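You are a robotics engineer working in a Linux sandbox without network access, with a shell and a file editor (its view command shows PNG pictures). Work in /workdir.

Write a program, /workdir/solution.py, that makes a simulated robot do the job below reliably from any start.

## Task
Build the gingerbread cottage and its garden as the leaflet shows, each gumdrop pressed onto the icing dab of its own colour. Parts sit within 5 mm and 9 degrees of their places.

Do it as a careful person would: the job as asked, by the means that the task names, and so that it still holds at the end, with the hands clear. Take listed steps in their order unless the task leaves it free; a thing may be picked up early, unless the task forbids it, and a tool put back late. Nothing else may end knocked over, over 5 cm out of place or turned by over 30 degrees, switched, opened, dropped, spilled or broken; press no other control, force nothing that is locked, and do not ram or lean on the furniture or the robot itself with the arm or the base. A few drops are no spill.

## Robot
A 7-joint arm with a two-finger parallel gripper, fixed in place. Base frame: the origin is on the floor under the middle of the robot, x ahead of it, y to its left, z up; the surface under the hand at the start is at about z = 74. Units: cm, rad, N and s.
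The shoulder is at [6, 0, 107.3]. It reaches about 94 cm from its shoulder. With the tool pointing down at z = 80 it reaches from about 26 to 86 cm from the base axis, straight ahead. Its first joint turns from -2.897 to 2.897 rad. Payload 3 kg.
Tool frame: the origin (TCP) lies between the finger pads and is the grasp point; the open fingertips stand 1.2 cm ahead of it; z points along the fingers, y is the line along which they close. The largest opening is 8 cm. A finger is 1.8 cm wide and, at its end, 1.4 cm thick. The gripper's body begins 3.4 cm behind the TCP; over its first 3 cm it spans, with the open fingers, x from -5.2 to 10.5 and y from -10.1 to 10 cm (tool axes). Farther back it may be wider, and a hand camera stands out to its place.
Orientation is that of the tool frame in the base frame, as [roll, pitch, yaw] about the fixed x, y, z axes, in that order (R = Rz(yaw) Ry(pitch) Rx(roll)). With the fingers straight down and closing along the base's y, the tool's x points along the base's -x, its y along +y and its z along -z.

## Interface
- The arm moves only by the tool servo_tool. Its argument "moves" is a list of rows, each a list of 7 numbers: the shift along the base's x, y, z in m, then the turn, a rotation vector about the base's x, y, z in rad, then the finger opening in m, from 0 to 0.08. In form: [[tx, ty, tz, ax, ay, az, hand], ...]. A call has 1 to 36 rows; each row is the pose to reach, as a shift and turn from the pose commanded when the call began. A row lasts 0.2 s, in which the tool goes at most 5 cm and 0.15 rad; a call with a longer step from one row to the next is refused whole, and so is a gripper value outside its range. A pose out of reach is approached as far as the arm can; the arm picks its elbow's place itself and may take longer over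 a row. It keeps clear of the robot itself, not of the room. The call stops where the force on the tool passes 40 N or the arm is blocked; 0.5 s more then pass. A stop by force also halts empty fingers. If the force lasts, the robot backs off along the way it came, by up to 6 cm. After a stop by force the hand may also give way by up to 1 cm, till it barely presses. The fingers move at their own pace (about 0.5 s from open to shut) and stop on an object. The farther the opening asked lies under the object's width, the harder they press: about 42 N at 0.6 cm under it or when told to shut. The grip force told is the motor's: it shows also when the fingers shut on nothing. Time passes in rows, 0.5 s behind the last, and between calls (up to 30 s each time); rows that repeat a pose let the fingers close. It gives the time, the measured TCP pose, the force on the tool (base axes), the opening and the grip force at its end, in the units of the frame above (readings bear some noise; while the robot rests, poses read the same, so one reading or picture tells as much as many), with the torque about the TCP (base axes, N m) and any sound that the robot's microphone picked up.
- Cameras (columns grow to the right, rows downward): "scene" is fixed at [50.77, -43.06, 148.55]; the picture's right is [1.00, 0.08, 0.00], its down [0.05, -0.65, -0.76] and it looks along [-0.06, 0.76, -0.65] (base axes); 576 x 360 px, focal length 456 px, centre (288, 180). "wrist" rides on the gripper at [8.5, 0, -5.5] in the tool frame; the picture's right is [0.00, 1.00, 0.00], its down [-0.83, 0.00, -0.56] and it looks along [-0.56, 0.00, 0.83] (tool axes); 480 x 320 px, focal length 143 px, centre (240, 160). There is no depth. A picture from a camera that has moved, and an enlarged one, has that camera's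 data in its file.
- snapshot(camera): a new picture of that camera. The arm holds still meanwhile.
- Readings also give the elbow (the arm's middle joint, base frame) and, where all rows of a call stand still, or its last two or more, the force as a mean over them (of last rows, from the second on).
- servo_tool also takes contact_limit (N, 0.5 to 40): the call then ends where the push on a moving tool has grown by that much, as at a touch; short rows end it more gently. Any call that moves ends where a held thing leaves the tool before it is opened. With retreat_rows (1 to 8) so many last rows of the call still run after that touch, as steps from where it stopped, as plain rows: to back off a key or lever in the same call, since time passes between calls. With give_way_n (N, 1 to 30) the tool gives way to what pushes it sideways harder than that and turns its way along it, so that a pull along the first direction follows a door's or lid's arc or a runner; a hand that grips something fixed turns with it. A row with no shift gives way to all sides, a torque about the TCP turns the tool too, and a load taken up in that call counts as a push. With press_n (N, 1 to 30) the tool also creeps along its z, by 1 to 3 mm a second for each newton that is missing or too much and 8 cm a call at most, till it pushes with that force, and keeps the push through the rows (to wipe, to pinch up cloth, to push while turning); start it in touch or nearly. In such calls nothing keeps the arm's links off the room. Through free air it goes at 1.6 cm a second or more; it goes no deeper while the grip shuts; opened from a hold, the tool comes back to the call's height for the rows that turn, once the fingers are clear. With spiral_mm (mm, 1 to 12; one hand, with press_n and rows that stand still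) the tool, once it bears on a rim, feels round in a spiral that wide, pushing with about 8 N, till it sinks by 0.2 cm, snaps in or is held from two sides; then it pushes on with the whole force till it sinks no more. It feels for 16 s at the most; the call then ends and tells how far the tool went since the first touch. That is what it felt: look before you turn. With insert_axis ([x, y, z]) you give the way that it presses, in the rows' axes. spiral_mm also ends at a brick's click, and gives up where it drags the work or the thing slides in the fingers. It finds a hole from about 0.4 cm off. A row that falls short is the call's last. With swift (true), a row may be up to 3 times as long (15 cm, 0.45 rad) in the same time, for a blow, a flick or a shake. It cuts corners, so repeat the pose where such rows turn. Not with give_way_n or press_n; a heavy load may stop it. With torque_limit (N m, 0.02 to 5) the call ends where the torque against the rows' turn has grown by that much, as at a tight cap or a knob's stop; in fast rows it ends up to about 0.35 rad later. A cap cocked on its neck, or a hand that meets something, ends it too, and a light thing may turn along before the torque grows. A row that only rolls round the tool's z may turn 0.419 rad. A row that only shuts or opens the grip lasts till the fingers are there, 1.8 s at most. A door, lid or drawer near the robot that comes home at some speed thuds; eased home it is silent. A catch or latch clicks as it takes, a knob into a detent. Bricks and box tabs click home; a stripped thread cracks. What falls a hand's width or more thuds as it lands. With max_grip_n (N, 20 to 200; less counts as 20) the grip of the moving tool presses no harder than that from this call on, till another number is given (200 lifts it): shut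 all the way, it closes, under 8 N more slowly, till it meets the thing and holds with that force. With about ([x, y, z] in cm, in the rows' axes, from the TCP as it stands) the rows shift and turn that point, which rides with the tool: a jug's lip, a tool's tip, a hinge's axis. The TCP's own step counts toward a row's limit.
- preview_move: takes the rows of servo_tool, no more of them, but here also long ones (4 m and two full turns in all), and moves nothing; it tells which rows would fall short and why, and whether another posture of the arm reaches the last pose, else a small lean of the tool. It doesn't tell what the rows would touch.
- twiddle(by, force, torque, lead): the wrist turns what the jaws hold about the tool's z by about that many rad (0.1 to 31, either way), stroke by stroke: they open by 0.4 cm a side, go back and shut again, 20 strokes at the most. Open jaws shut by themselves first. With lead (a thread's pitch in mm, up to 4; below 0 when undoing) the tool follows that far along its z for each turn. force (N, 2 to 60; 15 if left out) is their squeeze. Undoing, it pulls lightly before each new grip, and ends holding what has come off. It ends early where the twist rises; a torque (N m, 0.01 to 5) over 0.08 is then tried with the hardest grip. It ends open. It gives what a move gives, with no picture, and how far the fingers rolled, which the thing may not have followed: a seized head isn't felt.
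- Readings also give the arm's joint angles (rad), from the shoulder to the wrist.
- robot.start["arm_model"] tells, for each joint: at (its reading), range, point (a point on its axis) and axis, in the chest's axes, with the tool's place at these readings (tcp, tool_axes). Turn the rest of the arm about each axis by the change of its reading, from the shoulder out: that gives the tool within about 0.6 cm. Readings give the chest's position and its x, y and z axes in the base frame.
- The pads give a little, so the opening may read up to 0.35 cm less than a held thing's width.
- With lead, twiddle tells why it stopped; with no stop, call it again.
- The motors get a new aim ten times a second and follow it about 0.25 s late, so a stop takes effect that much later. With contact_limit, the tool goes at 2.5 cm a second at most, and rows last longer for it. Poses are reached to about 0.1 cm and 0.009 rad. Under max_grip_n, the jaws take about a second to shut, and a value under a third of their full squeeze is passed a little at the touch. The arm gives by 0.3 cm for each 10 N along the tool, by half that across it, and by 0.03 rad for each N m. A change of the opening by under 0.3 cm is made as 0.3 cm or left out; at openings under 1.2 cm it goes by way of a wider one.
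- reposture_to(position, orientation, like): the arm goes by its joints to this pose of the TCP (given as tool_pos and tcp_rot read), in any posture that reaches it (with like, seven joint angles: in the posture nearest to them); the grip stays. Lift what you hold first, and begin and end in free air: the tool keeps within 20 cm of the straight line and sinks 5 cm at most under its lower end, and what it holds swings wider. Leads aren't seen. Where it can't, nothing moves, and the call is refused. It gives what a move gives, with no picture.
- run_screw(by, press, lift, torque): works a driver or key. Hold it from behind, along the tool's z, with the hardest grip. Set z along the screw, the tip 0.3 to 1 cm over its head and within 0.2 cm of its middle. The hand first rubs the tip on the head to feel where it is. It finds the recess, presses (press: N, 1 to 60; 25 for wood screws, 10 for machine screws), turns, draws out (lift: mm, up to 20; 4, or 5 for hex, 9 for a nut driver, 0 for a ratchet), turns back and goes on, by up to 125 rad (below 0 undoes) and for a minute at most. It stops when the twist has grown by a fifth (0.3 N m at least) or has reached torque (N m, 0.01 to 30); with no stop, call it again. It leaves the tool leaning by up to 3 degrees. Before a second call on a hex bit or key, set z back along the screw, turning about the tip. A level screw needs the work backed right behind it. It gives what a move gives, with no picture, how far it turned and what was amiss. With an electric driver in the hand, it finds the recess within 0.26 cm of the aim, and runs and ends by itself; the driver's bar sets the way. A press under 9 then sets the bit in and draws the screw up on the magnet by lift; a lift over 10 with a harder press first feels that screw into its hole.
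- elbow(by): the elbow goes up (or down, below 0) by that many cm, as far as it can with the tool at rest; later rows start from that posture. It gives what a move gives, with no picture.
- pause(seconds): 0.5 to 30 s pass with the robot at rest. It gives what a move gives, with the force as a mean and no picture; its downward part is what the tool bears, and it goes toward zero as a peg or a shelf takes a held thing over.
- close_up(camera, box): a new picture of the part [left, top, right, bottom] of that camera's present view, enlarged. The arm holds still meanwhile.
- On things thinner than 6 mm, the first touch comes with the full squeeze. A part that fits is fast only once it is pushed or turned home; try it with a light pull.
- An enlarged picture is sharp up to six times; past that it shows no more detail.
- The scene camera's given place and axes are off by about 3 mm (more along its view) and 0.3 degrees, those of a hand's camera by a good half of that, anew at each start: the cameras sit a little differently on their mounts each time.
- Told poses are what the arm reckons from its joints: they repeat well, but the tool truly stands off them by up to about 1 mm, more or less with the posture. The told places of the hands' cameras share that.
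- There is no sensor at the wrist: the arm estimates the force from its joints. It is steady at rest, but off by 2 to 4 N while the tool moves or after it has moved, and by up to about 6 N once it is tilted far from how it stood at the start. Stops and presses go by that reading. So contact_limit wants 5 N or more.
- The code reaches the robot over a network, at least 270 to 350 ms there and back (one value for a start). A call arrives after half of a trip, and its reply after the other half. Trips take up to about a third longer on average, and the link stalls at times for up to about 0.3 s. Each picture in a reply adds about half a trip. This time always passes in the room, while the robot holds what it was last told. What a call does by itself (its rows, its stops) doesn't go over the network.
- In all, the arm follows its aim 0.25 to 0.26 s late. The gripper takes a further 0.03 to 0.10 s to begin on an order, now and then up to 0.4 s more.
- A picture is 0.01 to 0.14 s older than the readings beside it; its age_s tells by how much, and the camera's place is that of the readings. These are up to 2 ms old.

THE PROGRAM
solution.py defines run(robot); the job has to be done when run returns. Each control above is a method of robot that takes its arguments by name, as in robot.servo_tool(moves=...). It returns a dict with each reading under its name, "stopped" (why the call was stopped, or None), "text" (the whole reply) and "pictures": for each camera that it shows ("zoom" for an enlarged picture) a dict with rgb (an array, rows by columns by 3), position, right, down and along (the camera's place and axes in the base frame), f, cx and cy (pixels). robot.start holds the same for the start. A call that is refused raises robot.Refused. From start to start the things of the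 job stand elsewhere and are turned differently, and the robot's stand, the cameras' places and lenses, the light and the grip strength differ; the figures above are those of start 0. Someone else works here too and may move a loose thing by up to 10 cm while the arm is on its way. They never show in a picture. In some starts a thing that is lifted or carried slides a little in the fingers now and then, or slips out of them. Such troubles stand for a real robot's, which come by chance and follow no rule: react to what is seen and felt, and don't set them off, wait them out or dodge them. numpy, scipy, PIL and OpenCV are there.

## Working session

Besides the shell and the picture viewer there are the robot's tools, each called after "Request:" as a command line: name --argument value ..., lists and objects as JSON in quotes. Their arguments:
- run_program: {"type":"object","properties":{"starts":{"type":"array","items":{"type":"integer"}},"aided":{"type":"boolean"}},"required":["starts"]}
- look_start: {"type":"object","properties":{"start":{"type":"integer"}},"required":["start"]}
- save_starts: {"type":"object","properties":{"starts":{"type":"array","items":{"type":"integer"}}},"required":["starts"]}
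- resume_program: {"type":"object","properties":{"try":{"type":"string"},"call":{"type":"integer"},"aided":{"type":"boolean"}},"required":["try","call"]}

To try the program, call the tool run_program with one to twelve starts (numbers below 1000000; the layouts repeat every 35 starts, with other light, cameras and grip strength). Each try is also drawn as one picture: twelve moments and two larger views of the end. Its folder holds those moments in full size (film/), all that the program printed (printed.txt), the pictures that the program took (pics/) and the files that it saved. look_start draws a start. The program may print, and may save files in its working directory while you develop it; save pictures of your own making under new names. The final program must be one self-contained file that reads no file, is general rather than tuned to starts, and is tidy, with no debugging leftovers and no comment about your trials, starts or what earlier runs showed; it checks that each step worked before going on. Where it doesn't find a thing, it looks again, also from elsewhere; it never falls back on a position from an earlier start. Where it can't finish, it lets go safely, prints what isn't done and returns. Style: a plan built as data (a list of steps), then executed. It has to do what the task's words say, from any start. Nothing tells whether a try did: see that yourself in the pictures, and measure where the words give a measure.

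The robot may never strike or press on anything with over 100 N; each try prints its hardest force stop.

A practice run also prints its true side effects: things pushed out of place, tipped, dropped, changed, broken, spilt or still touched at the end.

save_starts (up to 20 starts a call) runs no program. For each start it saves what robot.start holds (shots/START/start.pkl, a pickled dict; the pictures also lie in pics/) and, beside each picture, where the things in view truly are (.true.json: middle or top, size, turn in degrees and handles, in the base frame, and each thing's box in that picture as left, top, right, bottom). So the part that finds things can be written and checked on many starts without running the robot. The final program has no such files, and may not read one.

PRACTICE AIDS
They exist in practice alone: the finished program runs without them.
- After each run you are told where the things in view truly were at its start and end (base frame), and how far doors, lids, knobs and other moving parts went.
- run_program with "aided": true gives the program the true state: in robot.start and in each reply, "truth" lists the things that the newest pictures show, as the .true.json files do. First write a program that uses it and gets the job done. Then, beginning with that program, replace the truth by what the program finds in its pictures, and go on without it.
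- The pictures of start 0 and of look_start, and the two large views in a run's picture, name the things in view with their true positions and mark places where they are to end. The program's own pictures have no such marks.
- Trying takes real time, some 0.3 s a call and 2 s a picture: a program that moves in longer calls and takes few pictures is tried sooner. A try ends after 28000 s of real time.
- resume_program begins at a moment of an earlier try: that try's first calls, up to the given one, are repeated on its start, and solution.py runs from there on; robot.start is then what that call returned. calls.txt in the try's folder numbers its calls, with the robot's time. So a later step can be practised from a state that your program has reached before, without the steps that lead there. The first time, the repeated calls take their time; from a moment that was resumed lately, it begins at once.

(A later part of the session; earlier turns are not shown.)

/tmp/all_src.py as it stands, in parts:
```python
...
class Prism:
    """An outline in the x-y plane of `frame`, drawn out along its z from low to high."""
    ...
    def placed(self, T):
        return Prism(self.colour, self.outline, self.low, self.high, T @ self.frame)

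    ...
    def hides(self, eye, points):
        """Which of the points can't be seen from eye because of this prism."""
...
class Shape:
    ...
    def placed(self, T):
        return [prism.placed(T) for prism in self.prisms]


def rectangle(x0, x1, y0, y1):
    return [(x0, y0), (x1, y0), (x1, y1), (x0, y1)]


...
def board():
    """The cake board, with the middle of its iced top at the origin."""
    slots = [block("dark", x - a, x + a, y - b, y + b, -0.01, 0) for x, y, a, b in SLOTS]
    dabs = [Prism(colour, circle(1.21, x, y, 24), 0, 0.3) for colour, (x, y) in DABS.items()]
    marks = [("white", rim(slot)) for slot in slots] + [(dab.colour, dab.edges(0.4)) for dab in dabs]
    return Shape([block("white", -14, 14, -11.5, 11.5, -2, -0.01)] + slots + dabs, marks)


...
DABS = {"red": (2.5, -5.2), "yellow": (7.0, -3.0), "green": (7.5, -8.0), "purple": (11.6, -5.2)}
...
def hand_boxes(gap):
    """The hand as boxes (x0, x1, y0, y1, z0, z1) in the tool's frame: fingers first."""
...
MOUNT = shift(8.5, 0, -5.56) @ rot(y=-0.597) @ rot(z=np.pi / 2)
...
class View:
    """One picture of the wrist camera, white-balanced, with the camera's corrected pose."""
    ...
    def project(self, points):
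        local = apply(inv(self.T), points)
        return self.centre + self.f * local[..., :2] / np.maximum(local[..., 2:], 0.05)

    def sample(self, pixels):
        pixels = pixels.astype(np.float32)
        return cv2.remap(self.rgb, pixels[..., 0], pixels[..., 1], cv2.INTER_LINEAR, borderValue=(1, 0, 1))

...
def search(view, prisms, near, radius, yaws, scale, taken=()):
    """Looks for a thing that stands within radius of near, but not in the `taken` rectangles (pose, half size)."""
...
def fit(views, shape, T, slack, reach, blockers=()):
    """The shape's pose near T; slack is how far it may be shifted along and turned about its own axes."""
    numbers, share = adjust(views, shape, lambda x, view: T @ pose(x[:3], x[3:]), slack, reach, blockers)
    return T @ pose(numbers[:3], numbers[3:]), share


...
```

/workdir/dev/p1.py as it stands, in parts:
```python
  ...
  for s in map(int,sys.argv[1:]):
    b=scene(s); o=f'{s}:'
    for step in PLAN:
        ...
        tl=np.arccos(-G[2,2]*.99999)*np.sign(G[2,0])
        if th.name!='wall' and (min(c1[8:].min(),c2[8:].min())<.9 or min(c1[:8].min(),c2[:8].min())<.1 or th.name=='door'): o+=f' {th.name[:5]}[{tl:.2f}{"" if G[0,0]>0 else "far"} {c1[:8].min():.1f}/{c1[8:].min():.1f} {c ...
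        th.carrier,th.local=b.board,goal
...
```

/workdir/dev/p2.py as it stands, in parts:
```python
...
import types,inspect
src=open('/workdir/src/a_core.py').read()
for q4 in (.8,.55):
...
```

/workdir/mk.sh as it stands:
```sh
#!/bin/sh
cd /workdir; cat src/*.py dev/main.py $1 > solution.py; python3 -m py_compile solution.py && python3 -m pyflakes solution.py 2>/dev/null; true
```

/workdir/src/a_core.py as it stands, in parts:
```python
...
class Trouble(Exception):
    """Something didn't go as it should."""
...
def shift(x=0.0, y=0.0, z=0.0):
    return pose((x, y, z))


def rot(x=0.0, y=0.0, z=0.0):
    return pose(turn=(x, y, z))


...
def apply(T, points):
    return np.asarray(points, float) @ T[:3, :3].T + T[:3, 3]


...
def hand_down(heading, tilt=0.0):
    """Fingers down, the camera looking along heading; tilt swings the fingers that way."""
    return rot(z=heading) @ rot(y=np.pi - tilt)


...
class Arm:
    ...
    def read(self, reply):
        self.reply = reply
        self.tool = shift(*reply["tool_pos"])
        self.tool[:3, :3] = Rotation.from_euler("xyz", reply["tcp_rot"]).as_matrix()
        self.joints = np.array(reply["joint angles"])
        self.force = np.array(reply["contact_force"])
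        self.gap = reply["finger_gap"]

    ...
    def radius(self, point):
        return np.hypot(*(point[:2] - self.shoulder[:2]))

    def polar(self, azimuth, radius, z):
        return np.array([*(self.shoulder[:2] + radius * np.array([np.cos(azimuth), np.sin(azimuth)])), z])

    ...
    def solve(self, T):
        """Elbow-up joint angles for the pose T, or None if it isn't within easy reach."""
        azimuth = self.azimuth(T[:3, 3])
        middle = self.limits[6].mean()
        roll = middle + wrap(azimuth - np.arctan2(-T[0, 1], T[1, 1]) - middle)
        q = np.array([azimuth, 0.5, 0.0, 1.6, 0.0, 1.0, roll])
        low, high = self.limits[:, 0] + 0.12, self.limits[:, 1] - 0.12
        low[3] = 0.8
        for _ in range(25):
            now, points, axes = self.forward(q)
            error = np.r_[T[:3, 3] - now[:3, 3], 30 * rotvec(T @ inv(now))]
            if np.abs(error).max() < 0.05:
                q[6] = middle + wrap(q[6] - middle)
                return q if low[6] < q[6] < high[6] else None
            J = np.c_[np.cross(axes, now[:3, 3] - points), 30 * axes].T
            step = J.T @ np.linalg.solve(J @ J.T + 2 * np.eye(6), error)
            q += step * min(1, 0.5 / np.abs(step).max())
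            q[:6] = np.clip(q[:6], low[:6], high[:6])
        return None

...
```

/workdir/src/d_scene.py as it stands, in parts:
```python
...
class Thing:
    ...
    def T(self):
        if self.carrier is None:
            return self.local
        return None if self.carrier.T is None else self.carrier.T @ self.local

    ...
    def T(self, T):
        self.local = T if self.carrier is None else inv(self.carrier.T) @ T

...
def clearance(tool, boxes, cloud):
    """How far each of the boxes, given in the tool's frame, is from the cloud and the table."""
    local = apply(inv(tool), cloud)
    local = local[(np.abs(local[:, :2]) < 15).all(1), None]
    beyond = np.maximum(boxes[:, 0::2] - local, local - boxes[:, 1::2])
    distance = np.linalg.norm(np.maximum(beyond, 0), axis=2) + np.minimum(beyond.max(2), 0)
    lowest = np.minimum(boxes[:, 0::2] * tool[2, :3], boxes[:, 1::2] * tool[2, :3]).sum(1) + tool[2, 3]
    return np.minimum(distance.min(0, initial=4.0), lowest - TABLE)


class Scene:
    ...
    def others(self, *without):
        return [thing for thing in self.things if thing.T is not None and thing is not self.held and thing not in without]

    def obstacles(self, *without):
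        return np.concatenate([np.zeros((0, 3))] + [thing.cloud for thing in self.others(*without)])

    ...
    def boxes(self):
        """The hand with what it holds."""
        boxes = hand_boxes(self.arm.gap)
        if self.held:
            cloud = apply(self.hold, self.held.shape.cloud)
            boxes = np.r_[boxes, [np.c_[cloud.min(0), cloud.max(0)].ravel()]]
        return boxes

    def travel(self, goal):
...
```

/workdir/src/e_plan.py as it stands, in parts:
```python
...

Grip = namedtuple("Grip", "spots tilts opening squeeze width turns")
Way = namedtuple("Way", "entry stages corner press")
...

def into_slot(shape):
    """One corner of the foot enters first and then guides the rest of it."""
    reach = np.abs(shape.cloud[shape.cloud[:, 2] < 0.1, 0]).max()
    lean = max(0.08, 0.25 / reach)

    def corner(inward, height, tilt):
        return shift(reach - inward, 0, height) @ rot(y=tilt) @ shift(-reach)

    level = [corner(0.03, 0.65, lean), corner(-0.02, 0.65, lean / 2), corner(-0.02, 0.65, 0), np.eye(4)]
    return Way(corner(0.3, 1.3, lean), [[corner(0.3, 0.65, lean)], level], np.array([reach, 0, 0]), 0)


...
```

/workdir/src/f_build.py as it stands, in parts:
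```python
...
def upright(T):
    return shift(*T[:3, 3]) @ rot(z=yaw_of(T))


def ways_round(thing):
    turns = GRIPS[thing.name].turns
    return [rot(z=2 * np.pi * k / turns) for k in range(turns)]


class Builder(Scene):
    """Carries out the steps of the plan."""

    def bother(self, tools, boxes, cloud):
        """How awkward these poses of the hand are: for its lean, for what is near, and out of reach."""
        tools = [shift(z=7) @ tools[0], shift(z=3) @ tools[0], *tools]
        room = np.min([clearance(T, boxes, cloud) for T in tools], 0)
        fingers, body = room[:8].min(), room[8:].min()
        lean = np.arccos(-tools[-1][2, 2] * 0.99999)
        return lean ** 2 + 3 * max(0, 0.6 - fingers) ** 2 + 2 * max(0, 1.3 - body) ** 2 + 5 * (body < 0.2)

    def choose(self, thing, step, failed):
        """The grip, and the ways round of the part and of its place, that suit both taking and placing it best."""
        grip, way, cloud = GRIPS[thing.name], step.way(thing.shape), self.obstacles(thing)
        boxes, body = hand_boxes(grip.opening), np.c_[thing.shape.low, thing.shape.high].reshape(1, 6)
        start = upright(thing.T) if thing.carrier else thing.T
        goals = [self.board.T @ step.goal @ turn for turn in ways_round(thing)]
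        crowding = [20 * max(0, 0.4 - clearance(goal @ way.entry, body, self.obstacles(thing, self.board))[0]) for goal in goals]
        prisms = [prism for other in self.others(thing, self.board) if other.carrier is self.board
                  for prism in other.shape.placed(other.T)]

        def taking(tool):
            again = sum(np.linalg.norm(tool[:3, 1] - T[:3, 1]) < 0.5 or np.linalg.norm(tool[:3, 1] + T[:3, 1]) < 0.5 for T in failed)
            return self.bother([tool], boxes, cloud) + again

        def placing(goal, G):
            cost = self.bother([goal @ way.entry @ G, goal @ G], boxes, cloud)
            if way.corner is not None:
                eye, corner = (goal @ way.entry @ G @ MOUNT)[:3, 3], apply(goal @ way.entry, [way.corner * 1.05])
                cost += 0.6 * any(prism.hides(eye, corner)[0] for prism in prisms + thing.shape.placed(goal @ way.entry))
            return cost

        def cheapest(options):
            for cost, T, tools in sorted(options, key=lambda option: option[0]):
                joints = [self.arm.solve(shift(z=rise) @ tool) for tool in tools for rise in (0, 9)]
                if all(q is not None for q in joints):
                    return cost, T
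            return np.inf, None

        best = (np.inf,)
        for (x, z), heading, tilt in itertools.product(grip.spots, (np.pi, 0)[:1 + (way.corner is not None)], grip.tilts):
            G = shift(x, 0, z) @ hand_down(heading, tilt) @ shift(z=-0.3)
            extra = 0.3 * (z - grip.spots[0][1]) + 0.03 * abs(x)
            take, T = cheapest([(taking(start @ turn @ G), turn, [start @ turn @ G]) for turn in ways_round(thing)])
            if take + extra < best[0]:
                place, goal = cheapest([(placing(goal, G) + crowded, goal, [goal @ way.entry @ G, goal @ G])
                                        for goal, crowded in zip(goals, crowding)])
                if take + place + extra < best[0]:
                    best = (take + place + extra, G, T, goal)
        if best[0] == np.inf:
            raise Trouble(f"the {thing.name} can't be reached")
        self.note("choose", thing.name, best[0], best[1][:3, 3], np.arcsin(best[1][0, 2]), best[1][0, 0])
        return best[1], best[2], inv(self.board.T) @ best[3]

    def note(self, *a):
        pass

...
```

Request:
run_program --starts '[38,61]' --aided true

```text
start 38: the program ran to its end; ended at 138 s after 76 calls; force stops 0; side effects: none; picture: runs/026_start38/film.png
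truly, at the start (base frame, cm): iced cake board middle [48.3, 31.2, 75.1], turned 54.0 degrees; gingerbread side wall middle [31.5, 45.2, 78.2], turned 45.0 degrees; doorway gable middle [26.1, 50.6, 79.7], turned 45.0 degrees; gingerbread roof panel middle [19.4, 74.3, 75.0], turned 16.0 degrees; gingerbread fence middle [75.1, 26.8, 76.9], turned 68.0 degrees; gingerbread side wall middle [34.2, 42.6, 78.2], turned 45.0 degrees; window gable middle [28.8, 47.9, 79.7], turned 45.0 degrees; gingerbread roof panel middle [14.1, 55.1, 75.0], turned -98.0 degrees; gingerbread fence middle [78.5, 25.4, 76.9], turned 68.0 degrees; forked tree half middle [88.5, 21.4, 78.8], turned 68.0 degrees; pointed tree half middle [85.1, 22.7, 79.1], turned 68.0 degrees; red gingerbread door middle [81.8, 24.1, 77.3], turned 68.0 degrees; wafer roll middle [55.4, 8.4, 74.7], turned -78.0 degrees; red gumdrop middle [86.6, 6.3, 75.0], turned 88.0 degrees; yellow gumdrop middle [63.7, 2.0, 75.0], turned 125.0 degrees; green gumdrop middle [66.6, 20.6, 75.5], turned -11.0 degrees
truly, at the end (base frame, cm): iced cake board middle [48.3, 31.2, 75.1], turned 54.0 degrees; gingerbread side wall middle [45.4, 32.9, 78.5], turned 144.0 degrees; doorway gable middle [26.1, 50.6, 79.7], turned 45.0 degrees; gingerbread roof panel middle [19.4, 74.3, 75.0], turned 16.0 degrees; gingerbread fence middle [75.1, 26.8, 76.9], turned 68.0 degrees; gingerbread side wall middle [40.4, 26.2, 78.4], turned 144.0 degrees; window gable middle [28.8, 47.9, 79.7], turned 45.0 degrees; gingerbread roof panel middle [14.1, 55.1, 75.0], turned -98.0 degrees; gingerbread fence middle [78.5, 25.4, 76.9], turned 68.0 degrees; forked tree half middle [88.5, 21.4, 78.8], turned 68.0 degrees; pointed tree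 half middle [85.1, 22.7, 79.1], turned 68.0 degrees; red gingerbread door middle [81.8, 24.1, 77.3], turned 68.0 degrees; wafer roll middle [55.4, 8.4, 74.7], turned -78.0 degrees; red gumdrop middle [86.6, 6.3, 75.0], turned 88.0 degrees; yellow gumdrop middle [63.7, 2.0, 75.0], turned 125.0 degrees; green gumdrop middle [66.6, 20.6, 75.5], turned -11.0 degrees

start 61: the program ran to its end; ended at 140 s after 77 calls; force stops 0; side effects: none; picture: runs/026_start61/film.png
truly, at the start (base frame, cm): iced cake board middle [46.8, 31.6, 75.1], turned 46.0 degrees; gingerbread side wall middle [33.9, 53.1, 78.2], turned 54.0 degrees; doorway gable middle [27.7, 57.5, 79.7], turned 54.0 degrees; gingerbread roof panel middle [20.4, 40.4, 75.0], turned 82.0 degrees; gingerbread fence middle [64.0, 24.8, 76.9], turned 46.0 degrees; gingerbread side wall middle [37.0, 50.9, 78.2], turned 54.0 degrees; window gable middle [30.8, 55.3, 79.7], turned 54.0 degrees; gingerbread roof panel middle [19.3, 66.7, 75.0], turned 9.0 degrees; gingerbread fence middle [66.6, 22.3, 76.9], turned 46.0 degrees; forked tree half middle [74.4, 14.8, 78.8], turned 46.0 degrees; pointed tree half middle [71.8, 17.3, 79.1], turned 46.0 degrees; red gingerbread door middle [69.2, 19.8, 77.3], turned 46.0 degrees; wafer roll middle [52.7, 2.3, 74.7], turned 110.0 degrees; red gumdrop middle [63.8, 12.9, 75.5], turned 71.0 degrees; yellow gumdrop middle [59.7, 15.9, 75.5], turned 91.0 degrees; green gumdrop middle [78.9, 9.2, 75.0], turned 172.0 degrees
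truly, at the end (base frame, cm): iced cake board middle [46.8, 31.6, 75.1], turned 46.0 degrees; gingerbread side wall middle [44.1, 33.8, 78.5], turned -44.0 degrees; doorway gable middle [27.7, 57.5, 79.7], turned 54.0 degrees; gingerbread roof panel middle [20.4, 40.4, 75.0], turned 82.0 degrees; gingerbread fence middle [64.0, 24.8, 76.9], turned 46.0 degrees; gingerbread side wall middle [38.3, 27.7, 78.4], turned -44.0 degrees; window gable middle [30.8, 55.3, 79.7], turned 54.0 degrees; gingerbread roof panel middle [19.3, 66.7, 75.0], turned 9.0 degrees; gingerbread fence middle [66.6, 22.3, 76.9], turned 46.0 degrees; forked tree half middle [74.4, 14.8, 78.8], turned 46.0 degrees; pointed tree half middle [71.8, 17.3, 79.1], turned 46.0 degrees; red gingerbread door middle [69.2, 19.8, 77.3], turned 46.0 degrees; wafer roll middle [52.7, 2.3, 74.7], turned 110.0 degrees; red gumdrop middle [63.8, 12.9, 75.5], turned 71.0 degrees; yellow gumdrop middle [59.7, 15.9, 75.5], turned 91.0 degrees; green gumdrop middle [78.9, 9.2, 75.0], turned 172.0 degrees
```

```bash
cd /workdir; cut -c1-150 runs/026_start38/log.txt; grep -v refit runs/026_start61/log.txt | cut -c1-150 | tail -32
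```

```text
3 refit board 1.0 [0.059 0.002 0.103] [-0.0 0.0 0.002]
17 leaflet 0.542 [60.901 53.68 74.0] [220.0 211.016 195.978] [-0.232 -0.029 0.049]
17 refit leaflet 0.859 [0.087 0.308 0.001] [-0.001 0.001 0.006]
17 survey big rack 0.68 [30.33 46.636 74.0]
17 survey small rack 0.604 [81.827 23.892 74.0]
17 survey roof 0.653 [14.082 55.002 74.0]
17 survey roof 0.638 [19.415 74.169 74.0]
17 survey wafer 0.75 [55.386 8.299 74.0]
17 survey red gumdrop 0.693 [86.627 6.142 74.0]
17 survey yellow gumdrop 0.77 [63.827 1.842 74.0]
17 survey green gumdrop 0.858 [66.727 20.442 74.0]
17 survey purple gumdrop 0.712 [69.927 -2.558 74.0]
17 === STEP wall clock 36.6
19 spot big rack 0.716 [-0.25 -0.25 0.0]
19 refit big rack 0.864 [0.119 -0.006 0.027] [0.0 0.0 -0.009]
19 choose wall 0.938 [0.13 -0.0 6.97] -0.45 0.9
23 refit wall 0.996 [0.012 0.051 0.0] [0.0 0.0 -0.001]
26 gripped 0.59 7.0
29 refit board 0.982 [0.196 -0.085 0.012] [0.0 -0.0 -0.001]
29 sight True 0.965 [-0.044 -0.002 -0.068] [-0.001 -0.003 0.0]
33 refit board 0.988 [0.006 0.017 0.007] [0.0 -0.0 0.0]
33 sight True 0.989 [0.005 -0.005 0.004] [-0.001 0.001 0.001]
33 entry 0 [0.036 -0.028 0.072] 0.106
35 refit board 1.0 [0.01 -0.004 -0.017] [0.0 -0.0 -0.001]
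35 sight True 0.956 [-0.021 0.013 0.009] [-0.002 0.002 -0.0]
35 stage None 0.08 [-0.004 -0.007 -0.012] [-1.8 0.4 1.4]
37 refit board 1.0 [-0.017 0.022 0.007] [0.0 -0.0 0.0]
37 sight True 0.985 [-0.01 -0.01 0.01] [-0.0 -0.002 0.0]
37 stage None 0.094 [-0.036 0.035 -0.041] [0.3 1.6 1.4]
40 inspect 1.0 [0.04 0.064 -0.071] [0.003 0.0 -0.004]
40 === STEP wall clock 81.5
42 spot big rack 0.739 [0.25 0.0 -0.027]
42 refit big rack 0.84 [-0.152 0.078 0.029] [-0.0 0.0 -0.008]
42 choose wall 1.539 [0.13 -0.0 6.97] -0.45 0.9
46 refit wall 1.0 [0.102 0.002 -0.033] [0.004 0.0 -0.001]
49 gripped 0.59 6.8
52 refit board 0.87 [-0.036 -0.007 -0.113] [0.001 -0.0 -0.0]
52 sight True 0.966 [0.063 -0.01 0.023] [0.0 0.001 0.001]
56 refit board 0.819 [-0.02 -0.029 0.0] [0.0 -0.0 -0.002]
56 sight True 0.963 [0.013 -0.002 0.004] [-0.002 -0.003 0.001]
56 entry 0 [-0.021 0.017 -0.006] 0.061
58 refit board 0.63 [0.026 0.011 -0.003] [0.0 -0.0 0.001]
58 sight True 0.959 [-0.014 -0.005 -0.011] [-0.0 0.001 0.002]
58 stage None 0.095 [0.044 0.048 0.014] [-1.6 0.8 1.3]
60 refit board 0.771 [-0.026 0.019 0.01] [0.0 -0.0 -0.0]
60 sight True 0.938 [-0.081 -0.005 -0.109] [-0.001 -0.033 0.001]
60 stage None 0.493 [-0.308 0.013 0.156] [-1.9 0.7 0.9]
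65 refit board 0.804 [-0.002 -0.038 0.022] [0.0 -0.0 -0.001]
65 sight True 0.984 [0.091 0.005 0.107] [0.003 0.031 -0.003]
65 entry 0 [0.314 0.0 -0.113] 0.461
69 refit board 0.6 [0.027 -0.003 -0.012] [0.0 0.0 -0.001]
69 sight True 0.963 [-0.002 0.001 -0.004] [-0.0 -0.001 -0.0]
69 entry 0 [-0.099 0.0 -0.035] 0.117
71 refit board 0.829 [-0.032 0.007 -0.02] [0.0 -0.0 0.001]
71 sight True 0.945 [0.001 -0.005 -0.007] [0.001 -0.001 0.0]
71 stage None 0.029 [0.001 0.016 0.014] [-0.7 0.8 0.7]
73 refit board 0.642 [0.005 0.02 0.023] [0.0 -0.0 0.001]
73 sight True 0.93 [-0.011 -0.002 -0.097] [0.002 -0.022 -0.002]
73 stage None 0.279 [-0.073 0.024 0.114] [-2.2 0.1 3.5]
76 inspect 0.974 [0.028 0.024 -0.075] [-0.005 0.003 0.003]
76 END clock None
19 spot big rack 0.74 [0.0 0.0 0.0]
19 choose wall 0.938 [0.13 -0.0 6.97] -0.45 0.9
27 gripped 0.59 4.8
30 sight True 0.936 [0.028 0.003 0.037] [0.002 -0.001 -0.004]
34 sight True 0.958 [0.01 0.008 0.006] [-0.0 0.001 -0.002]
34 entry 0 [0.006 0.009 0.041] 0.089
36 sight True 0.96 [-0.044 0.006 0.01] [-0.001 -0.003 -0.001]
36 stage None 0.051 [-0.013 -0.002 0.032] [-1.1 -0.8 0.4]
38 sight True 0.983 [-0.024 -0.003 -0.007] [-0.004 -0.007 0.001]
38 stage None 0.13 [-0.063 0.041 0.014] [-0.8 0.6 1.4]
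41 inspect 0.98 [0.008 0.045 -0.098] [0.0 -0.003 -0.003]
41 === STEP wall clock 85.4
43 spot big rack 0.759 [0.0 0.0 0.002]
43 choose wall 1.539 [0.13 -0.0 6.97] -0.45 0.9
50 gripped 0.59 5.0
53 sight True 0.929 [0.019 0.008 0.038] [0.002 -0.008 -0.005]
57 sight True 0.953 [0.012 0.008 -0.005] [-0.001 0.001 -0.001]
57 entry 0 [-0.006 0.024 0.021] 0.052
59 sight True 0.96 [-0.004 0.002 -0.007] [0.001 -0.001 -0.001]
59 stage None 0.105 [0.093 -0.001 -0.01] [-1.6 -0.7 0.7]
61 sight True 0.935 [-0.105 -0.012 -0.08] [-0.005 -0.051 0.006]
61 stage None 0.836 [-0.432 0.032 0.356] [-1.3 -1.2 6.6]
66 sight True 0.983 [0.03 0.002 -0.065] [0.004 -0.023 -0.004]
66 entry 0 [-0.124 -0.037 -0.128] 0.28
70 sight True 0.977 [0.007 0.003 -0.026] [-0.001 -0.002 -0.0]
70 entry 0 [-0.024 -0.05 0.08] 0.123
72 sight True 0.977 [-0.014 0.008 -0.0] [0.0 -0.0 -0.001]
72 stage None 0.052 [-0.041 0.007 0.007] [-0.5 -0.1 1.3]
74 sight True 0.896 [-0.014 -0.006 0.016] [-0.005 -0.013 0.001]
74 stage None 0.119 [-0.025 0.056 -0.036] [-0.6 -0.6 2.1]
77 inspect 0.96 [0.082 0.015 -0.048] [-0.005 -0.001 0.002]
77 END clock None
```

```bash
cd /workdir; python3 - <<'E'
s=open('src/e_plan.py').read()
a=s.index('Grip = namedtuple'); b=s.index('def into_slot')
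s=s[:a]+'''Grip = namedtuple("Grip", "holds opening squeeze width turns")
Way = namedtuple("Way", "entry stages corner press")
Step = namedtuple("Step", "part goal way")

LEANS = np.arange(-5, 6) * 0.15


def holds(xs, zs, headings=(np.pi,), tilts=LEANS, rolls=(0,), cost=0.0):
    """Poses of the tool in a part's axes, with the pads' middle at x, z; the first of each is the best liked."""
    return [(cost + 0.05 * abs(x - xs[0]) + 0.3 * abs(z - zs[0]) + 2 * abs(roll),
             shift(x, 0, z) @ hand_down(heading, tilt) @ rot(x=roll) @ shift(z=-0.3))
            for x, z, heading, tilt, roll in itertools.product(xs, zs, headings, tilts, rolls)]


def by_faces(xs, zs, opening=1.5):
    return Grip(holds(xs, zs, (np.pi, 0)), opening, 0.46, 0.6, 2)


# opening and squeeze: what the jaws are asked for; width: of the part between them; turns: ways round that it is the same
GRIPS = {
    "wall": by_faces([0], [6.45, 6.75]),
    "window gable": by_faces([0], [9.25]),
    "doorway gable": by_faces([0], [9.25]),
    "door": by_faces([0, 0.6, -0.6], [4.6, 4.9, 5.2], 1.3),
    "forked tree": by_faces([0], [7.5, 7.8]),
    "pointed tree": by_faces([0], [8.2]),
    "fence": by_faces([0, 2.1, -2.1, 2.7, -2.7], [3.6, 3.95]),
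    "roof": Grip(holds([0], [1.85], tilts=LEANS + 0.05) + holds([0], [1.85], tilts=LEANS - 0.05)
                 + holds([0], [2.0], (np.pi / 2,), cost=0.3), 2.5, 1.44, 1.66, 2),
    "wafer": Grip(holds([0, 2.5, -2.5, 4.5, -4.5], [1.3, 1.5], rolls=(0, 0.13, -0.13, 0.24, -0.24)), 2.4, 1.2, 1.4, 2),
    **{colour + " gumdrop": Grip(holds([0], [1.42, 1.65]), 3.2, 1.75, 2.0, 24) for colour in DABS},
}


'''+s[b:]
open('src/e_plan.py','w').write(s)
s=open('src/f_build.py').read()
a=s.index('    def bother'); b=s.index('    def note')
s=s[:a]+'''    def choose(self, thing, step, failed):
        """The hold, and the ways round of the part and of its place, that suit both taking and placing it best."""
        grip, way = GRIPS[thing.name], step.way(thing.shape)
        boxes, body = hand_boxes(grip.opening), np.c_[thing.shape.low, thing.shape.high].reshape(1, 6)
        starts = [(upright(thing.T) if thing.carrier else thing.T) @ turn for turn in ways_round(thing)]
        goals = [self.board.T @ step.goal @ turn for turn in ways_round(thing)]
        cloud = self.obstacles(thing)
        at_start, at_goal = (cloud[np.linalg.norm((cloud - T[:3, 3])[:, :2], axis=1) < 24] for T in (starts[0], goals[0]))
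        built = [other for other in self.others(thing) if other.carrier is self.board]
        crowding = [20 * max(0, 0.4 - min([clearance(goal @ way.entry, body, other.cloud)[0] for other in built], default=1))
                    for goal in goals]
        prisms = [prism for other in built for prism in other.shape.placed(other.T)]

        def taking(k, G):
            tool = starts[k] @ G
            return awkwardness([tool], boxes, at_start) + sum(abs(tool[:3, 1] @ T[:3, 1]) > 0.9 for T in failed), [tool]

        def placing(k, G):
            entry = goals[k] @ way.entry
            cost = awkwardness([entry @ G, goals[k] @ G], boxes, at_goal) + crowding[k]
            if way.corner is not None:
                eye, corner = (entry @ G @ MOUNT)[:3, 3], apply(entry, [way.corner * 1.05])
                cost += 0.5 * any(prism.hides(eye, corner)[0] for prism in prisms + thing.shape.placed(entry))
            return cost, [entry @ G, goals[k] @ G]

        def cheapest(rate, G, limit):
            for (cost, tools), k in sorted(((rate(k, G), k) for k in range(grip.turns)), key=lambda option: option[0][0]):
                if cost < limit and all(self.arm.solve(shift(z=rise) @ T) is not None for T in tools for rise in (0, 9)):
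                    return cost, k
            return np.inf, 0

        best = (12.0, None, 0, 0)
        for cost, G in sorted(grip.holds, key=lambda hold: hold[0] + lean(hold[1]) ** 2):
            if cost + lean(G) ** 2 < best[0]:
                take, start = cheapest(taking, G, best[0] - cost)
                place, goal = cheapest(placing, G, best[0] - cost - take) if take < np.inf else (np.inf, 0)
                if place < np.inf:
                    best = (cost + take + place, G, start, goal)
        cost, G, start, goal = best
        if G is None:
            raise Trouble(f"the {thing.name} can't be reached")
        self.note("choose", thing.name, cost, G[:3, 3], lean(G), G[0, 0])
        return G, ways_round(thing)[start], step.goal @ ways_round(thing)[goal]

'''+s[b:]
s=s.replace('''class Builder(Scene):''','''def lean(tool):
    return np.arccos(min(1, -tool[2, 2]))


def awkwardness(tools, boxes, cloud):
    """What speaks against coming down to these poses of the hand: its lean and all that is near it."""
    tools = [shift(z=7) @ tools[0], shift(z=3) @ tools[0], *tools]
    room = np.min([clearance(T, boxes, cloud) for T in tools], 0)
    fingers, body = room[:8].min(), room[8:].min()
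    return lean(tools[-1]) ** 2 + 3 * max(0, 0.5 - fingers) ** 2 + 2 * max(0, 1 - body) ** 2 + 5 * (body < 0.25)


class Builder(Scene):''')
open('src/f_build.py','w').write(s)
s=open('src/d_scene.py').read()
s=s.replace('''    local = local[(np.abs(local[:, :2]) < 15).all(1), None]
''','''    local = local[((local > boxes[:, 0::2].min(0) - 3) & (local < boxes[:, 1::2].max(0) + 3)).all(1), None]
''').replace("initial=4.0","initial=3.0")
open('src/d_scene.py','w').write(s)
s=open('src/a_core.py').read()
s=s.replace("low[3] = 0.8","low[3] = 0.65").replace("for _ in range(25):","for _ in range(40):")
open('src/a_core.py','w').write(s)
s=open('dev/p1.py').read()
s=s.replace("    return b\n","""    v=View(r.start['pictures']['scene'],np.array([200,200,195.]),np.eye(4),8); v.hand=[]
    icing=apply(b.board.T, np.mgrid[-13:13.1, -10:10.1, 0:1].reshape(3, -1).T); w=np.array([200,200,195.])*np.median(v.sample(v.project(icing)[None])[0],0)
    v=View(r.start['pictures']['scene'],w,np.eye(4),8); v.hand=[]
    foot = Prism("paper", rectangle(-21, 21, 0, 4), -0.3, 0, b.leaflet.shape.prisms[0].frame)
    sc,F=search(v,[foot],b.arm.polar(az,b.arm.radius(b.board.T[:3,3])+24,74),12,az-np.pi/2+np.arange(-5,6)*.14,1.5)
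    F,q=fit([v],b.leaflet.shape,F,[2,2,.05,.003,.003,.1],2); b.lq=q
    if q>.5: b.leaflet.T=F
    return b
""").replace("o=f'{s}:'","o=f'{s}({b.lq:.1f}):'").replace("<.9 or","<.6 or").replace("<.1 or th.name=='door')","<0)").replace("th.name!='wall' and ","")
open('dev/p1.py','w').write(s)
E
cd dev; export OMP_NUM_THREADS=1; time (python3 p1.py $(seq 0 2 34) > /tmp/a.txt 2>&1 & python3 p1.py $(seq 1 2 34) > /tmp/b.txt 2>&1; wait); cat /tmp/a.txt /tmp/b.txt | sed 's/ red g\[0.45 0.[2-9]\/[0-9.]* 0.6\/0.4\]/ R/'
```

```text
0(0.5): the red gumdrop can't be reached r=72 rel=-147
2(0.6): wafer[0.45 0.3/0.4 0.6/3.0] red g[0.45 0.4/0.8 0.6/0.6]
4(1.0): door[0.15far 0.0/0.4 0.3/1.0 x0.6] red g[-0.45 0.9/1.5 0.3/0.5]
6(0.9): door[0.15far 0.0/0.4 0.3/1.0 x0.6] red g[0.45 0.9/2.2 0.6/0.6]
8(0.7): door[0.15far 0.0/0.4 0.3/1.0 x0.6] wafer[-0.24 0.0/0.5 0.4/3.0] red g[0.45 0.4/1.8 0.6/0.6]
10(0.8): red g[0.45 0.9/1.6 0.6/0.6]
12(1.0): red g[0.45 0.4/2.7 0.6/0.6]
14(0.8): red g[0.45 0.4/1.5 0.6/0.6]
16(1.0): red g[0.30 0.5/1.0 0.7/0.4]
18(0.7): door[-0.00far 0.0/0.3 0.1/0.4 x0.6] red g[0.45 0.4/1.2 0.6/0.6]
20(1.0): fence[-0.00 0.9/3.0 1.7/-0.0 x-2.1] red g[0.45 0.3/2.1 0.6/0.6]
22(0.8): door[-0.60 0.3/1.2 0.2/0.4 x0.8] red g[0.45 0.4/2.7 0.6/0.6]
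24(0.9): red g[0.45 0.4/2.1 0.6/0.6]
26(0.1): red g[0.45 0.9/3.0 0.6/0.6]
28(1.0): the forked tree can't be reached r=89 rel=59 the pointed tree can't be reached r=86 rel=58 red g[0.45 0.4/1.4 0.6/0.6]
30(0.8): red g[0.30 0.5/2.6 0.7/0.4]
32(0.9): door[-0.00far 0.0/0.3 0.1/0.4 x0.6] fence[-0.00 1.1/3.0 2.1/0.6 x-2.7] red g[0.45 0.4/2.7 0.6/0.6]
34(1.0): red g[0.45 0.4/1.7 0.6/0.6]
1(0.8): red g[0.45 0.4/2.7 0.6/0.6]
3(0.8): red g[0.45 0.4/2.7 0.6/0.6]
5(1.0): red g[0.45 0.4/1.1 0.6/0.6]
7(1.0): red g[0.45 0.4/2.7 0.6/0.6]
9(0.8): door[0.15far 0.1/0.4 0.3/1.0 x0.6] red g[0.45 0.9/3.0 0.6/0.6]
11(1.0): red g[0.30 0.5/1.3 0.7/0.4]
13(0.9): door[0.15far 0.0/0.4 0.3/1.0 x0.6] red g[0.45 0.4/2.7 0.6/0.6]
15(0.7): red g[0.45 0.4/2.3 0.6/0.6]
17(0.9): red g[0.45 0.4/1.6 0.6/0.6]
19(0.7): fence[0.15 1.7/3.0 1.9/0.5 x-2.7] red g[0.45 0.4/2.7 0.6/0.6]
21(1.0): red g[0.45 0.4/2.7 0.6/0.6]
23(0.8): red g[0.45 0.4/2.5 0.6/0.6]
25(0.7): red g[0.45 0.4/1.6 0.6/0.6]
27(0.8): fence[0.15 0.9/-0.1 1.6/1.1 x-2.7] fence[-0.45 1.5/0.1 1.8/2.3 x2.8] red g[0.45 0.4/1.1 0.6/0.6]
29(0.3): red g[0.45 0.4/2.2 0.6/0.6] green[-0.30 -0.1/-0.0 0.7/1.5]
31(0.9): door[0.15far 0.1/0.4 0.3/1.0 x0.6] fence[-0.00 1.1/3.0 2.1/0.6 x-2.7] red g[0.45 0.4/2.7 0.6/0.6]
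33(0.7): red g[0.45 0.4/2.7 0.6/0.6]
real	4m16.456s
user	8m25.783s
sys	0m0.164s
```

```bash
cd /workdir; ./mk.sh
```

```text
(no output)
```

Request:
run_program --starts '[38,61,50,68]' --aided true

```text
start 38: the program ran to its end; ended at 363 s after 183 calls; force stops 0; side effects: none; picture: runs/027_start38/film.png
truly, at the start (base frame, cm): iced cake board middle [48.3, 31.2, 75.1], turned 54.0 degrees; gingerbread side wall middle [31.5, 45.2, 78.2], turned 45.0 degrees; doorway gable middle [26.1, 50.6, 79.7], turned 45.0 degrees; gingerbread roof panel middle [19.4, 74.3, 75.0], turned 16.0 degrees; gingerbread fence middle [75.1, 26.8, 76.9], turned 68.0 degrees; gingerbread side wall middle [34.2, 42.6, 78.2], turned 45.0 degrees; window gable middle [28.8, 47.9, 79.7], turned 45.0 degrees; gingerbread roof panel middle [14.1, 55.1, 75.0], turned -98.0 degrees; gingerbread fence middle [78.5, 25.4, 76.9], turned 68.0 degrees; forked tree half middle [88.5, 21.4, 78.8], turned 68.0 degrees; pointed tree half middle [85.1, 22.7, 79.1], turned 68.0 degrees; red gingerbread door middle [81.8, 24.1, 77.3], turned 68.0 degrees; wafer roll middle [55.4, 8.4, 74.7], turned -78.0 degrees; red gumdrop middle [86.6, 6.3, 75.0], turned 88.0 degrees; yellow gumdrop middle [63.7, 2.0, 75.0], turned 125.0 degrees; green gumdrop middle [66.6, 20.6, 75.5], turned -11.0 degrees
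truly, at the end (base frame, cm): iced cake board middle [48.3, 31.2, 75.1], turned 54.0 degrees; doorway gable middle [46.7, 26.7, 80.9], turned 54.0 degrees; gingerbread roof panel middle [19.4, 74.3, 75.0], turned 16.0 degrees; gingerbread fence middle [75.1, 26.8, 76.9], turned 68.0 degrees; gingerbread side wall middle [40.4, 26.2, 78.4], turned 144.0 degrees; window gable middle [39.0, 32.4, 80.9], turned 54.0 degrees; gingerbread roof panel middle [45.2, 32.8, 83.9], turned 53.0 degrees; gingerbread fence middle [78.5, 25.4, 76.9], turned 68.0 degrees; forked tree half middle [88.5, 21.4, 78.8], turned 68.0 degrees; pointed tree half middle [85.1, 22.7, 79.1], turned 68.0 degrees; red gingerbread door middle [47.4, 24.2, 77.6], turned 144.0 degrees; wafer roll middle [55.4, 8.4, 74.7], turned -78.0 degrees; red gumdrop middle [86.6, 6.3, 75.0], turned 88.0 degrees; yellow gumdrop middle [63.7, 2.0, 75.0], turned 125.0 degrees; green gumdrop middle [66.6, 20.6, 75.5], turned -11.0 degrees; purple gumdrop middle [69.8, -2.4, 75.0], turned 50.0 degrees

start 61: the program ran to its end; ended at 176 s after 141 calls; force stops 0; side effects: gb wall1 is still touched; picture: runs/027_start61/film.png
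truly, at the start (base frame, cm): iced cake board middle [46.8, 31.6, 75.1], turned 46.0 degrees; gingerbread side wall middle [33.9, 53.1, 78.2], turned 54.0 degrees; doorway gable middle [27.7, 57.5, 79.7], turned 54.0 degrees; gingerbread roof panel middle [20.4, 40.4, 75.0], turned 82.0 degrees; gingerbread fence middle [64.0, 24.8, 76.9], turned 46.0 degrees; gingerbread side wall middle [37.0, 50.9, 78.2], turned 54.0 degrees; window gable middle [30.8, 55.3, 79.7], turned 54.0 degrees; gingerbread roof panel middle [19.3, 66.7, 75.0], turned 9.0 degrees; gingerbread fence middle [66.6, 22.3, 76.9], turned 46.0 degrees; forked tree half middle [74.4, 14.8, 78.8], turned 46.0 degrees; pointed tree half middle [71.8, 17.3, 79.1], turned 46.0 degrees; red gingerbread door middle [69.2, 19.8, 77.3], turned 46.0 degrees; wafer roll middle [52.7, 2.3, 74.7], turned 110.0 degrees; red gumdrop middle [63.8, 12.9, 75.5], turned 71.0 degrees; yellow gumdrop middle [59.7, 15.9, 75.5], turned 91.0 degrees; green gumdrop middle [78.9, 9.2, 75.0], turned 172.0 degrees
truly, at the end (base frame, cm): iced cake board middle [46.8, 31.6, 75.1], turned 46.0 degrees; gingerbread side wall middle [33.9, 53.1, 78.2], turned 54.0 degrees; doorway gable middle [27.7, 57.5, 79.7], turned 54.0 degrees; gingerbread roof panel middle [20.4, 40.4, 75.0], turned 82.0 degrees; gingerbread fence middle [64.0, 24.8, 76.9], turned 46.0 degrees; gingerbread side wall middle [38.2, 27.9, 80.9], turned 136.0 degrees; window gable middle [30.8, 55.3, 79.7], turned 54.0 degrees; gingerbread roof panel middle [19.3, 66.7, 75.0], turned 9.0 degrees; gingerbread fence middle [66.6, 22.3, 76.9], turned 46.0 degrees; forked tree half middle [74.4, 14.8, 78.8], turned 46.0 degrees; pointed tree half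 middle [71.8, 17.3, 79.1], turned 46.0 degrees; red gingerbread door middle [69.2, 19.8, 77.3], turned 46.0 degrees; wafer roll middle [52.7, 2.3, 74.7], turned 110.0 degrees; red gumdrop middle [63.8, 12.9, 75.5], turned 71.0 degrees; yellow gumdrop middle [59.7, 15.9, 75.5], turned 91.0 degrees; green gumdrop middle [78.9, 9.2, 75.0], turned 172.0 degrees

start 50: the program ran to its end; ended at 178 s after 140 calls; force stops 0; side effects: gb wall1 is still touched; picture: runs/027_start50/film.png
truly, at the start (base frame, cm): iced cake board middle [36.5, 42.6, 75.1], turned 116.0 degrees; gingerbread side wall middle [24.0, 67.2, 78.2], turned 45.0 degrees; doorway gable middle [18.6, 72.6, 79.7], turned 45.0 degrees; gingerbread roof panel middle [12.0, 58.5, 75.0], turned 41.0 degrees; gingerbread fence middle [59.3, 35.5, 76.9], turned 45.0 degrees; gingerbread side wall middle [26.7, 64.6, 78.2], turned 45.0 degrees; window gable middle [21.3, 69.9, 79.7], turned 45.0 degrees; gingerbread roof panel middle [3.3, 77.4, 75.0], turned -100.0 degrees; gingerbread fence middle [61.8, 33.0, 76.9], turned 45.0 degrees; forked tree half middle [69.4, 25.3, 78.8], turned 45.0 degrees; pointed tree half middle [66.9, 27.9, 79.1], turned 45.0 degrees; red gingerbread door middle [64.3, 30.4, 77.3], turned 45.0 degrees; wafer roll middle [74.2, 14.5, 74.7], turned -41.0 degrees; red gumdrop middle [64.2, 13.8, 75.0], turned 164.0 degrees; yellow gumdrop middle [57.7, 13.2, 75.3], turned -112.0 degrees; green gumdrop middle [67.8, 38.5, 75.0], turned -53.0 degrees
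truly, at the end (base frame, cm): iced cake board middle [36.5, 42.6, 75.1], turned 116.0 degrees; gingerbread side wall middle [24.0, 67.2, 78.2], turned 45.0 degrees; doorway gable middle [18.6, 72.6, 79.7], turned 45.0 degrees; gingerbread roof panel middle [12.0, 58.5, 75.0], turned 41.0 degrees; gingerbread fence middle [59.3, 35.5, 76.9], turned 45.0 degrees; gingerbread side wall middle [37.0, 33.2, 80.8], turned -154.0 degrees; window gable middle [21.3, 69.9, 79.7], turned 45.0 degrees; gingerbread roof panel middle [3.3, 77.4, 75.0], turned -100.0 degrees; gingerbread fence middle [61.8, 33.0, 76.9], turned 45.0 degrees; forked tree half middle [69.4, 25.3, 78.8], turned 45.0 degrees; pointed tree half middle [66.9, 27.9, 79.1], turned 45.0 degrees; red gingerbread door middle [64.3, 30.4, 77.3], turned 45.0 degrees; wafer roll middle [74.2, 14.5, 74.7], turned -41.0 degrees; red gumdrop middle [64.2, 13.8, 75.0], turned 164.0 degrees; yellow gumdrop middle [57.7, 13.2, 75.3], turned -112.0 degrees; green gumdrop middle [67.8, 38.5, 75.0], turned -53.0 degrees

start 68: the program ran to its end; ended at 169 s after 139 calls; force stops 0; side effects: gb wall1 is still touched; picture: runs/027_start68/film.png
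truly, at the start (base frame, cm): iced cake board middle [33.3, 48.0, 75.1], turned -45.0 degrees; gingerbread side wall middle [18.3, 72.5, 78.2], turned 35.0 degrees; doorway gable middle [13.9, 78.7, 79.7], turned 35.0 degrees; gingerbread roof panel middle [7.4, 59.2, 75.0], turned -180.0 degrees; gingerbread fence middle [52.2, 34.9, 76.9], turned 47.0 degrees; gingerbread side wall middle [20.5, 69.4, 78.2], turned 35.0 degrees; window gable middle [16.1, 75.6, 79.7], turned 35.0 degrees; gingerbread roof panel middle [-4.3, 71.4, 75.0], turned 53.0 degrees; gingerbread fence middle [54.8, 32.5, 76.9], turned 47.0 degrees; forked tree half middle [62.6, 25.0, 78.8], turned 47.0 degrees; pointed tree half middle [60.0, 27.5, 79.1], turned 47.0 degrees; red gingerbread door middle [57.4, 30.0, 77.3], turned 47.0 degrees; wafer roll middle [74.2, 27.8, 74.7], turned -107.0 degrees; red gumdrop middle [72.2, 19.1, 75.0], turned -156.0 degrees; yellow gumdrop middle [33.5, 19.5, 75.0], turned 76.0 degrees; green gumdrop middle [40.6, 29.8, 75.0], turned 139.0 degrees
truly, at the end (base frame, cm): iced cake board middle [33.3, 48.0, 75.1], turned -45.0 degrees; gingerbread side wall middle [18.3, 72.5, 78.2], turned 35.0 degrees; doorway gable middle [13.9, 78.7, 79.7], turned 35.0 degrees; gingerbread roof panel middle [7.4, 59.2, 75.0], turned -180.0 degrees; gingerbread fence middle [52.2, 34.9, 76.9], turned 47.0 degrees; gingerbread side wall middle [29.8, 56.7, 80.9], turned 45.0 degrees; window gable middle [16.1, 75.6, 79.7], turned 35.0 degrees; gingerbread roof panel middle [-4.3, 71.4, 75.0], turned 53.0 degrees; gingerbread fence middle [54.8, 32.5, 76.9], turned 47.0 degrees; forked tree half middle [62.6, 25.0, 78.8], turned 47.0 degrees; pointed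 tree half middle [60.0, 27.5, 79.1], turned 47.0 degrees; red gingerbread door middle [57.4, 30.0, 77.3], turned 47.0 degrees; wafer roll middle [74.2, 27.8, 74.7], turned -107.0 degrees; red gumdrop middle [72.2, 19.1, 75.0], turned -156.0 degrees; yellow gumdrop middle [33.5, 19.5, 75.0], turned 76.0 degrees; green gumdrop middle [40.6, 29.8, 75.0], turned 139.0 degrees
```

```bash
cd /workdir; grep -v survey runs/027_start61/log.txt | cut -c1-150 | head -40; echo; grep -v -e survey -e 'refit board' runs/027_start38/log.txt | cut -c1-150 | tail -62
```

```text
3 refit board 1.0 [-0.151 -0.044 0.152] [-0.0 0.0 0.007]
17 leaflet 0.522 [59.633 50.631 74.0] [218.422 219.877 216.736] [0.054 0.055 0.25]
17 refit leaflet 0.764 [-0.018 0.262 0.0] [-0.001 0.001 -0.0]
17 === STEP wall clock 36.3
19 spot big rack 0.745 [0.0 0.0 0.0]
19 refit big rack 0.863 [-0.079 0.049 0.007] [0.0 0.0 0.01]
19 choose wall 0.335 [0.0 -0.0 7.05] 0.0 1.0
24 refit wall 0.963 [-0.073 -0.007 -0.004] [0.001 -0.0 -0.001]
27 gripped 0.59 4.7
31 refit board 0.972 [-0.028 0.287 -0.121] [0.0 0.0 -0.004]
31 sight True 0.954 [-0.01 -0.004 0.111] [0.001 -0.012 -0.002]
35 refit board 0.936 [0.007 0.014 0.045] [0.0 0.0 0.001]
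35 sight True 0.975 [0.012 0.002 0.144] [0.001 0.018 0.0]
35 entry 0 [0.15 -0.015 -0.141] 0.293
39 refit board 0.923 [-0.012 0.01 0.001] [0.0 0.0 -0.001]
39 sight True 0.975 [-0.002 -0.003 0.03] [-0.0 0.0 0.001]
39 entry 0 [0.015 -0.022 -0.054] 0.076
41 refit board 0.921 [0.013 -0.03 -0.002] [0.0 0.0 0.0]
41 sight True 0.976 [0.031 0.004 -0.203] [-0.001 -0.018 0.0]
41 stage None 0.344 [-0.104 -0.02 0.207] [-0.2 0.9 1.8]
46 refit board 0.931 [-0.003 0.033 -0.012] [0.0 0.0 -0.001]
46 sight True 0.967 [-0.038 -0.001 0.126] [-0.0 0.021 -0.001]
46 entry 0 [0.122 -0.024 -0.082] 0.25
50 refit board 0.933 [-0.0 -0.014 0.005] [0.0 0.0 0.0]
50 sight True 0.975 [0.019 0.004 0.066] [-0.001 -0.004 -0.001]
50 entry 0 [-0.023 0.118 -0.119] 0.173
52 refit board 0.907 [-0.002 -0.003 0.005] [-0.0 0.0 0.001]
52 sight True 0.994 [0.027 -0.001 -0.193] [0.001 -0.018 0.001]
52 stage None 0.333 [-0.098 -0.064 0.181] [0.2 -0.3 1.4]
57 refit board 0.923 [0.01 -0.005 0.013] [0.0 0.0 -0.001]
57 sight True 0.967 [-0.051 -0.001 0.143] [-0.001 0.023 -0.0]
57 entry 0.04 [0.102 -0.001 -0.131] 0.324
61 refit board 0.966 [0.005 0.009 -0.008] [-0.0 0.0 -0.0]
61 sight True 0.971 [0.028 -0.003 0.041] [-0.0 -0.005 0.0]
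61 entry 0.04 [-0.001 -0.019 -0.094] 0.133
63 refit board 0.925 [-0.002 -0.017 0.001] [0.0 0.0 0.001]
63 sight True 1.0 [0.047 0.009 -0.205] [-0.002 -0.016 -0.001]
63 stage None 0.397 [-0.081 0.035 0.249] [-0.1 0.1 1.1]
68 refit board 0.899 [-0.028 0.036 -0.001] [0.0 0.0 -0.0]
68 sight True 0.988 [-0.045 -0.006 0.165] [0.003 0.017 0.0]

134 sight True 0.909 [0.043 0.026 -0.126] [0.0 0.013 0.0]
138 sight True 0.955 [0.028 -0.03 0.015] [0.001 0.006 -0.001]
138 entry 0 [-0.037 0.044 -0.06] 0.089
140 sight True 0.878 [-0.019 -0.004 0.019] [-0.001 0.007 0.001]
140 stage None 0.091 [-0.049 0.051 0.045] [-2.7 2.1 2.9]
142 sight True 0.935 [-0.185 -0.02 0.337] [0.001 -0.022 -0.001]
142 stage None 0.255 [-0.241 0.065 -0.016] [-1.2 1.1 6.3]
145 inspect 0.98 [-0.183 0.03 -0.029] [0.012 -0.009 0.019]
145 === STEP roof clock 279.9
148 spot roof 0.764 [0.0 0.0 0.0]
148 refit roof 0.944 [0.058 -0.048 0.048] [-0.001 -0.009 0.003]
148 choose roof 0.238 [0.103 -0.0 2.132] 0.35 0.939
151 refit roof 0.037 [0.341 -0.005 -0.01] [-0.001 0.0 -0.024]
151 trouble the roof has been moved
153 spot roof 0.743 [-0.833 7.333 -0.048]
153 refit roof 0.96 [0.097 -0.089 0.036] [-0.002 -0.012 -0.011]
153 choose roof 0.236 [0.103 -0.0 2.132] 0.35 0.939
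156 refit roof 0.927 [-0.052 0.036 -0.009] [0.001 0.006 -0.001]
156 refit roof 0.944 [0.038 -0.021 0.022] [0.002 -0.003 -0.001]
159 gripped 1.66 7.1
163 sight True 0.951 [-0.029 -0.004 0.067] [0.004 -0.005 -0.004]
166 sight True 0.944 [0.009 -0.001 -0.0] [-0.001 0.002 -0.0]
166 entry 0 [-0.018 0.018 0.033] 0.106
168 sight True 0.938 [-0.009 0.011 0.002] [-0.004 0.005 0.001]
168 stage None 0.109 [0.027 0.011 -0.075] [-1.1 0.8 0.2]
171 inspect 0.915 [-0.188 -0.0 -0.093] [-0.009 -0.002 -0.005]
171 === STEP roof clock 332.8
173 spot roof 0.745 [0.0 -0.167 0.0]
173 refit roof 0.957 [0.081 -0.002 0.114] [0.007 -0.006 -0.005]
173 choose roof 0.239 [-0.103 0.0 2.132] 0.35 0.939
174 trouble the arm was stopped on its way (fell short)
176 spot roof 0.75 [0.0 0.0 -0.114]
176 refit roof 0.97 [-0.005 0.029 0.125] [0.007 -0.005 -0.005]
176 choose roof 0.24 [-0.103 0.0 2.132] 0.35 0.939
177 trouble the arm was stopped on its way (fell short)
179 spot roof 0.758 [0.0 0.0 -0.125]
179 refit roof 0.966 [0.01 0.003 0.091] [0.007 -0.005 -0.006]
179 choose roof 0.239 [-0.103 0.0 2.132] 0.35 0.939
180 trouble the arm was stopped on its way (fell short)
182 spot roof 0.758 [0.0 0.0 -0.091]
182 refit roof 0.962 [0.003 -0.003 0.088] [0.007 -0.005 -0.006]
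182 choose roof 0.24 [-0.103 0.0 2.132] 0.35 0.939
183 trouble the arm was stopped on its way (fell short)
183 EXC Traceback (most recent call last):
  File "solution.py", line 1171, in run
    try: _run(SPY)
         ~~~~^^^^^
  File "solution.py", line 1134, in run
    builder.do(step)
    ~~~~~~~~~~^^^^^^
  File "solution.py", line 1164, in _do2
    return _do(self,step)
  File "solution.py", line 1116, in do
    goal = self.take(thing, step, failed)
  File "solution.py", line 1004, in take
    self.travel(shift(z=3.5) @ stance(thing.T) @ G)
    ~~~~~~~~~~~^^^^^^^^^^^^^^^^^^^^^^^^^^^^^^^^^^^^
  File "solution.py", line 725, in travel
    raise Trouble(f"the arm was stopped on its way ({stop})")
<run_path>.Trouble: the arm was stopped on its way (fell short)

183 END clock 363.0
```

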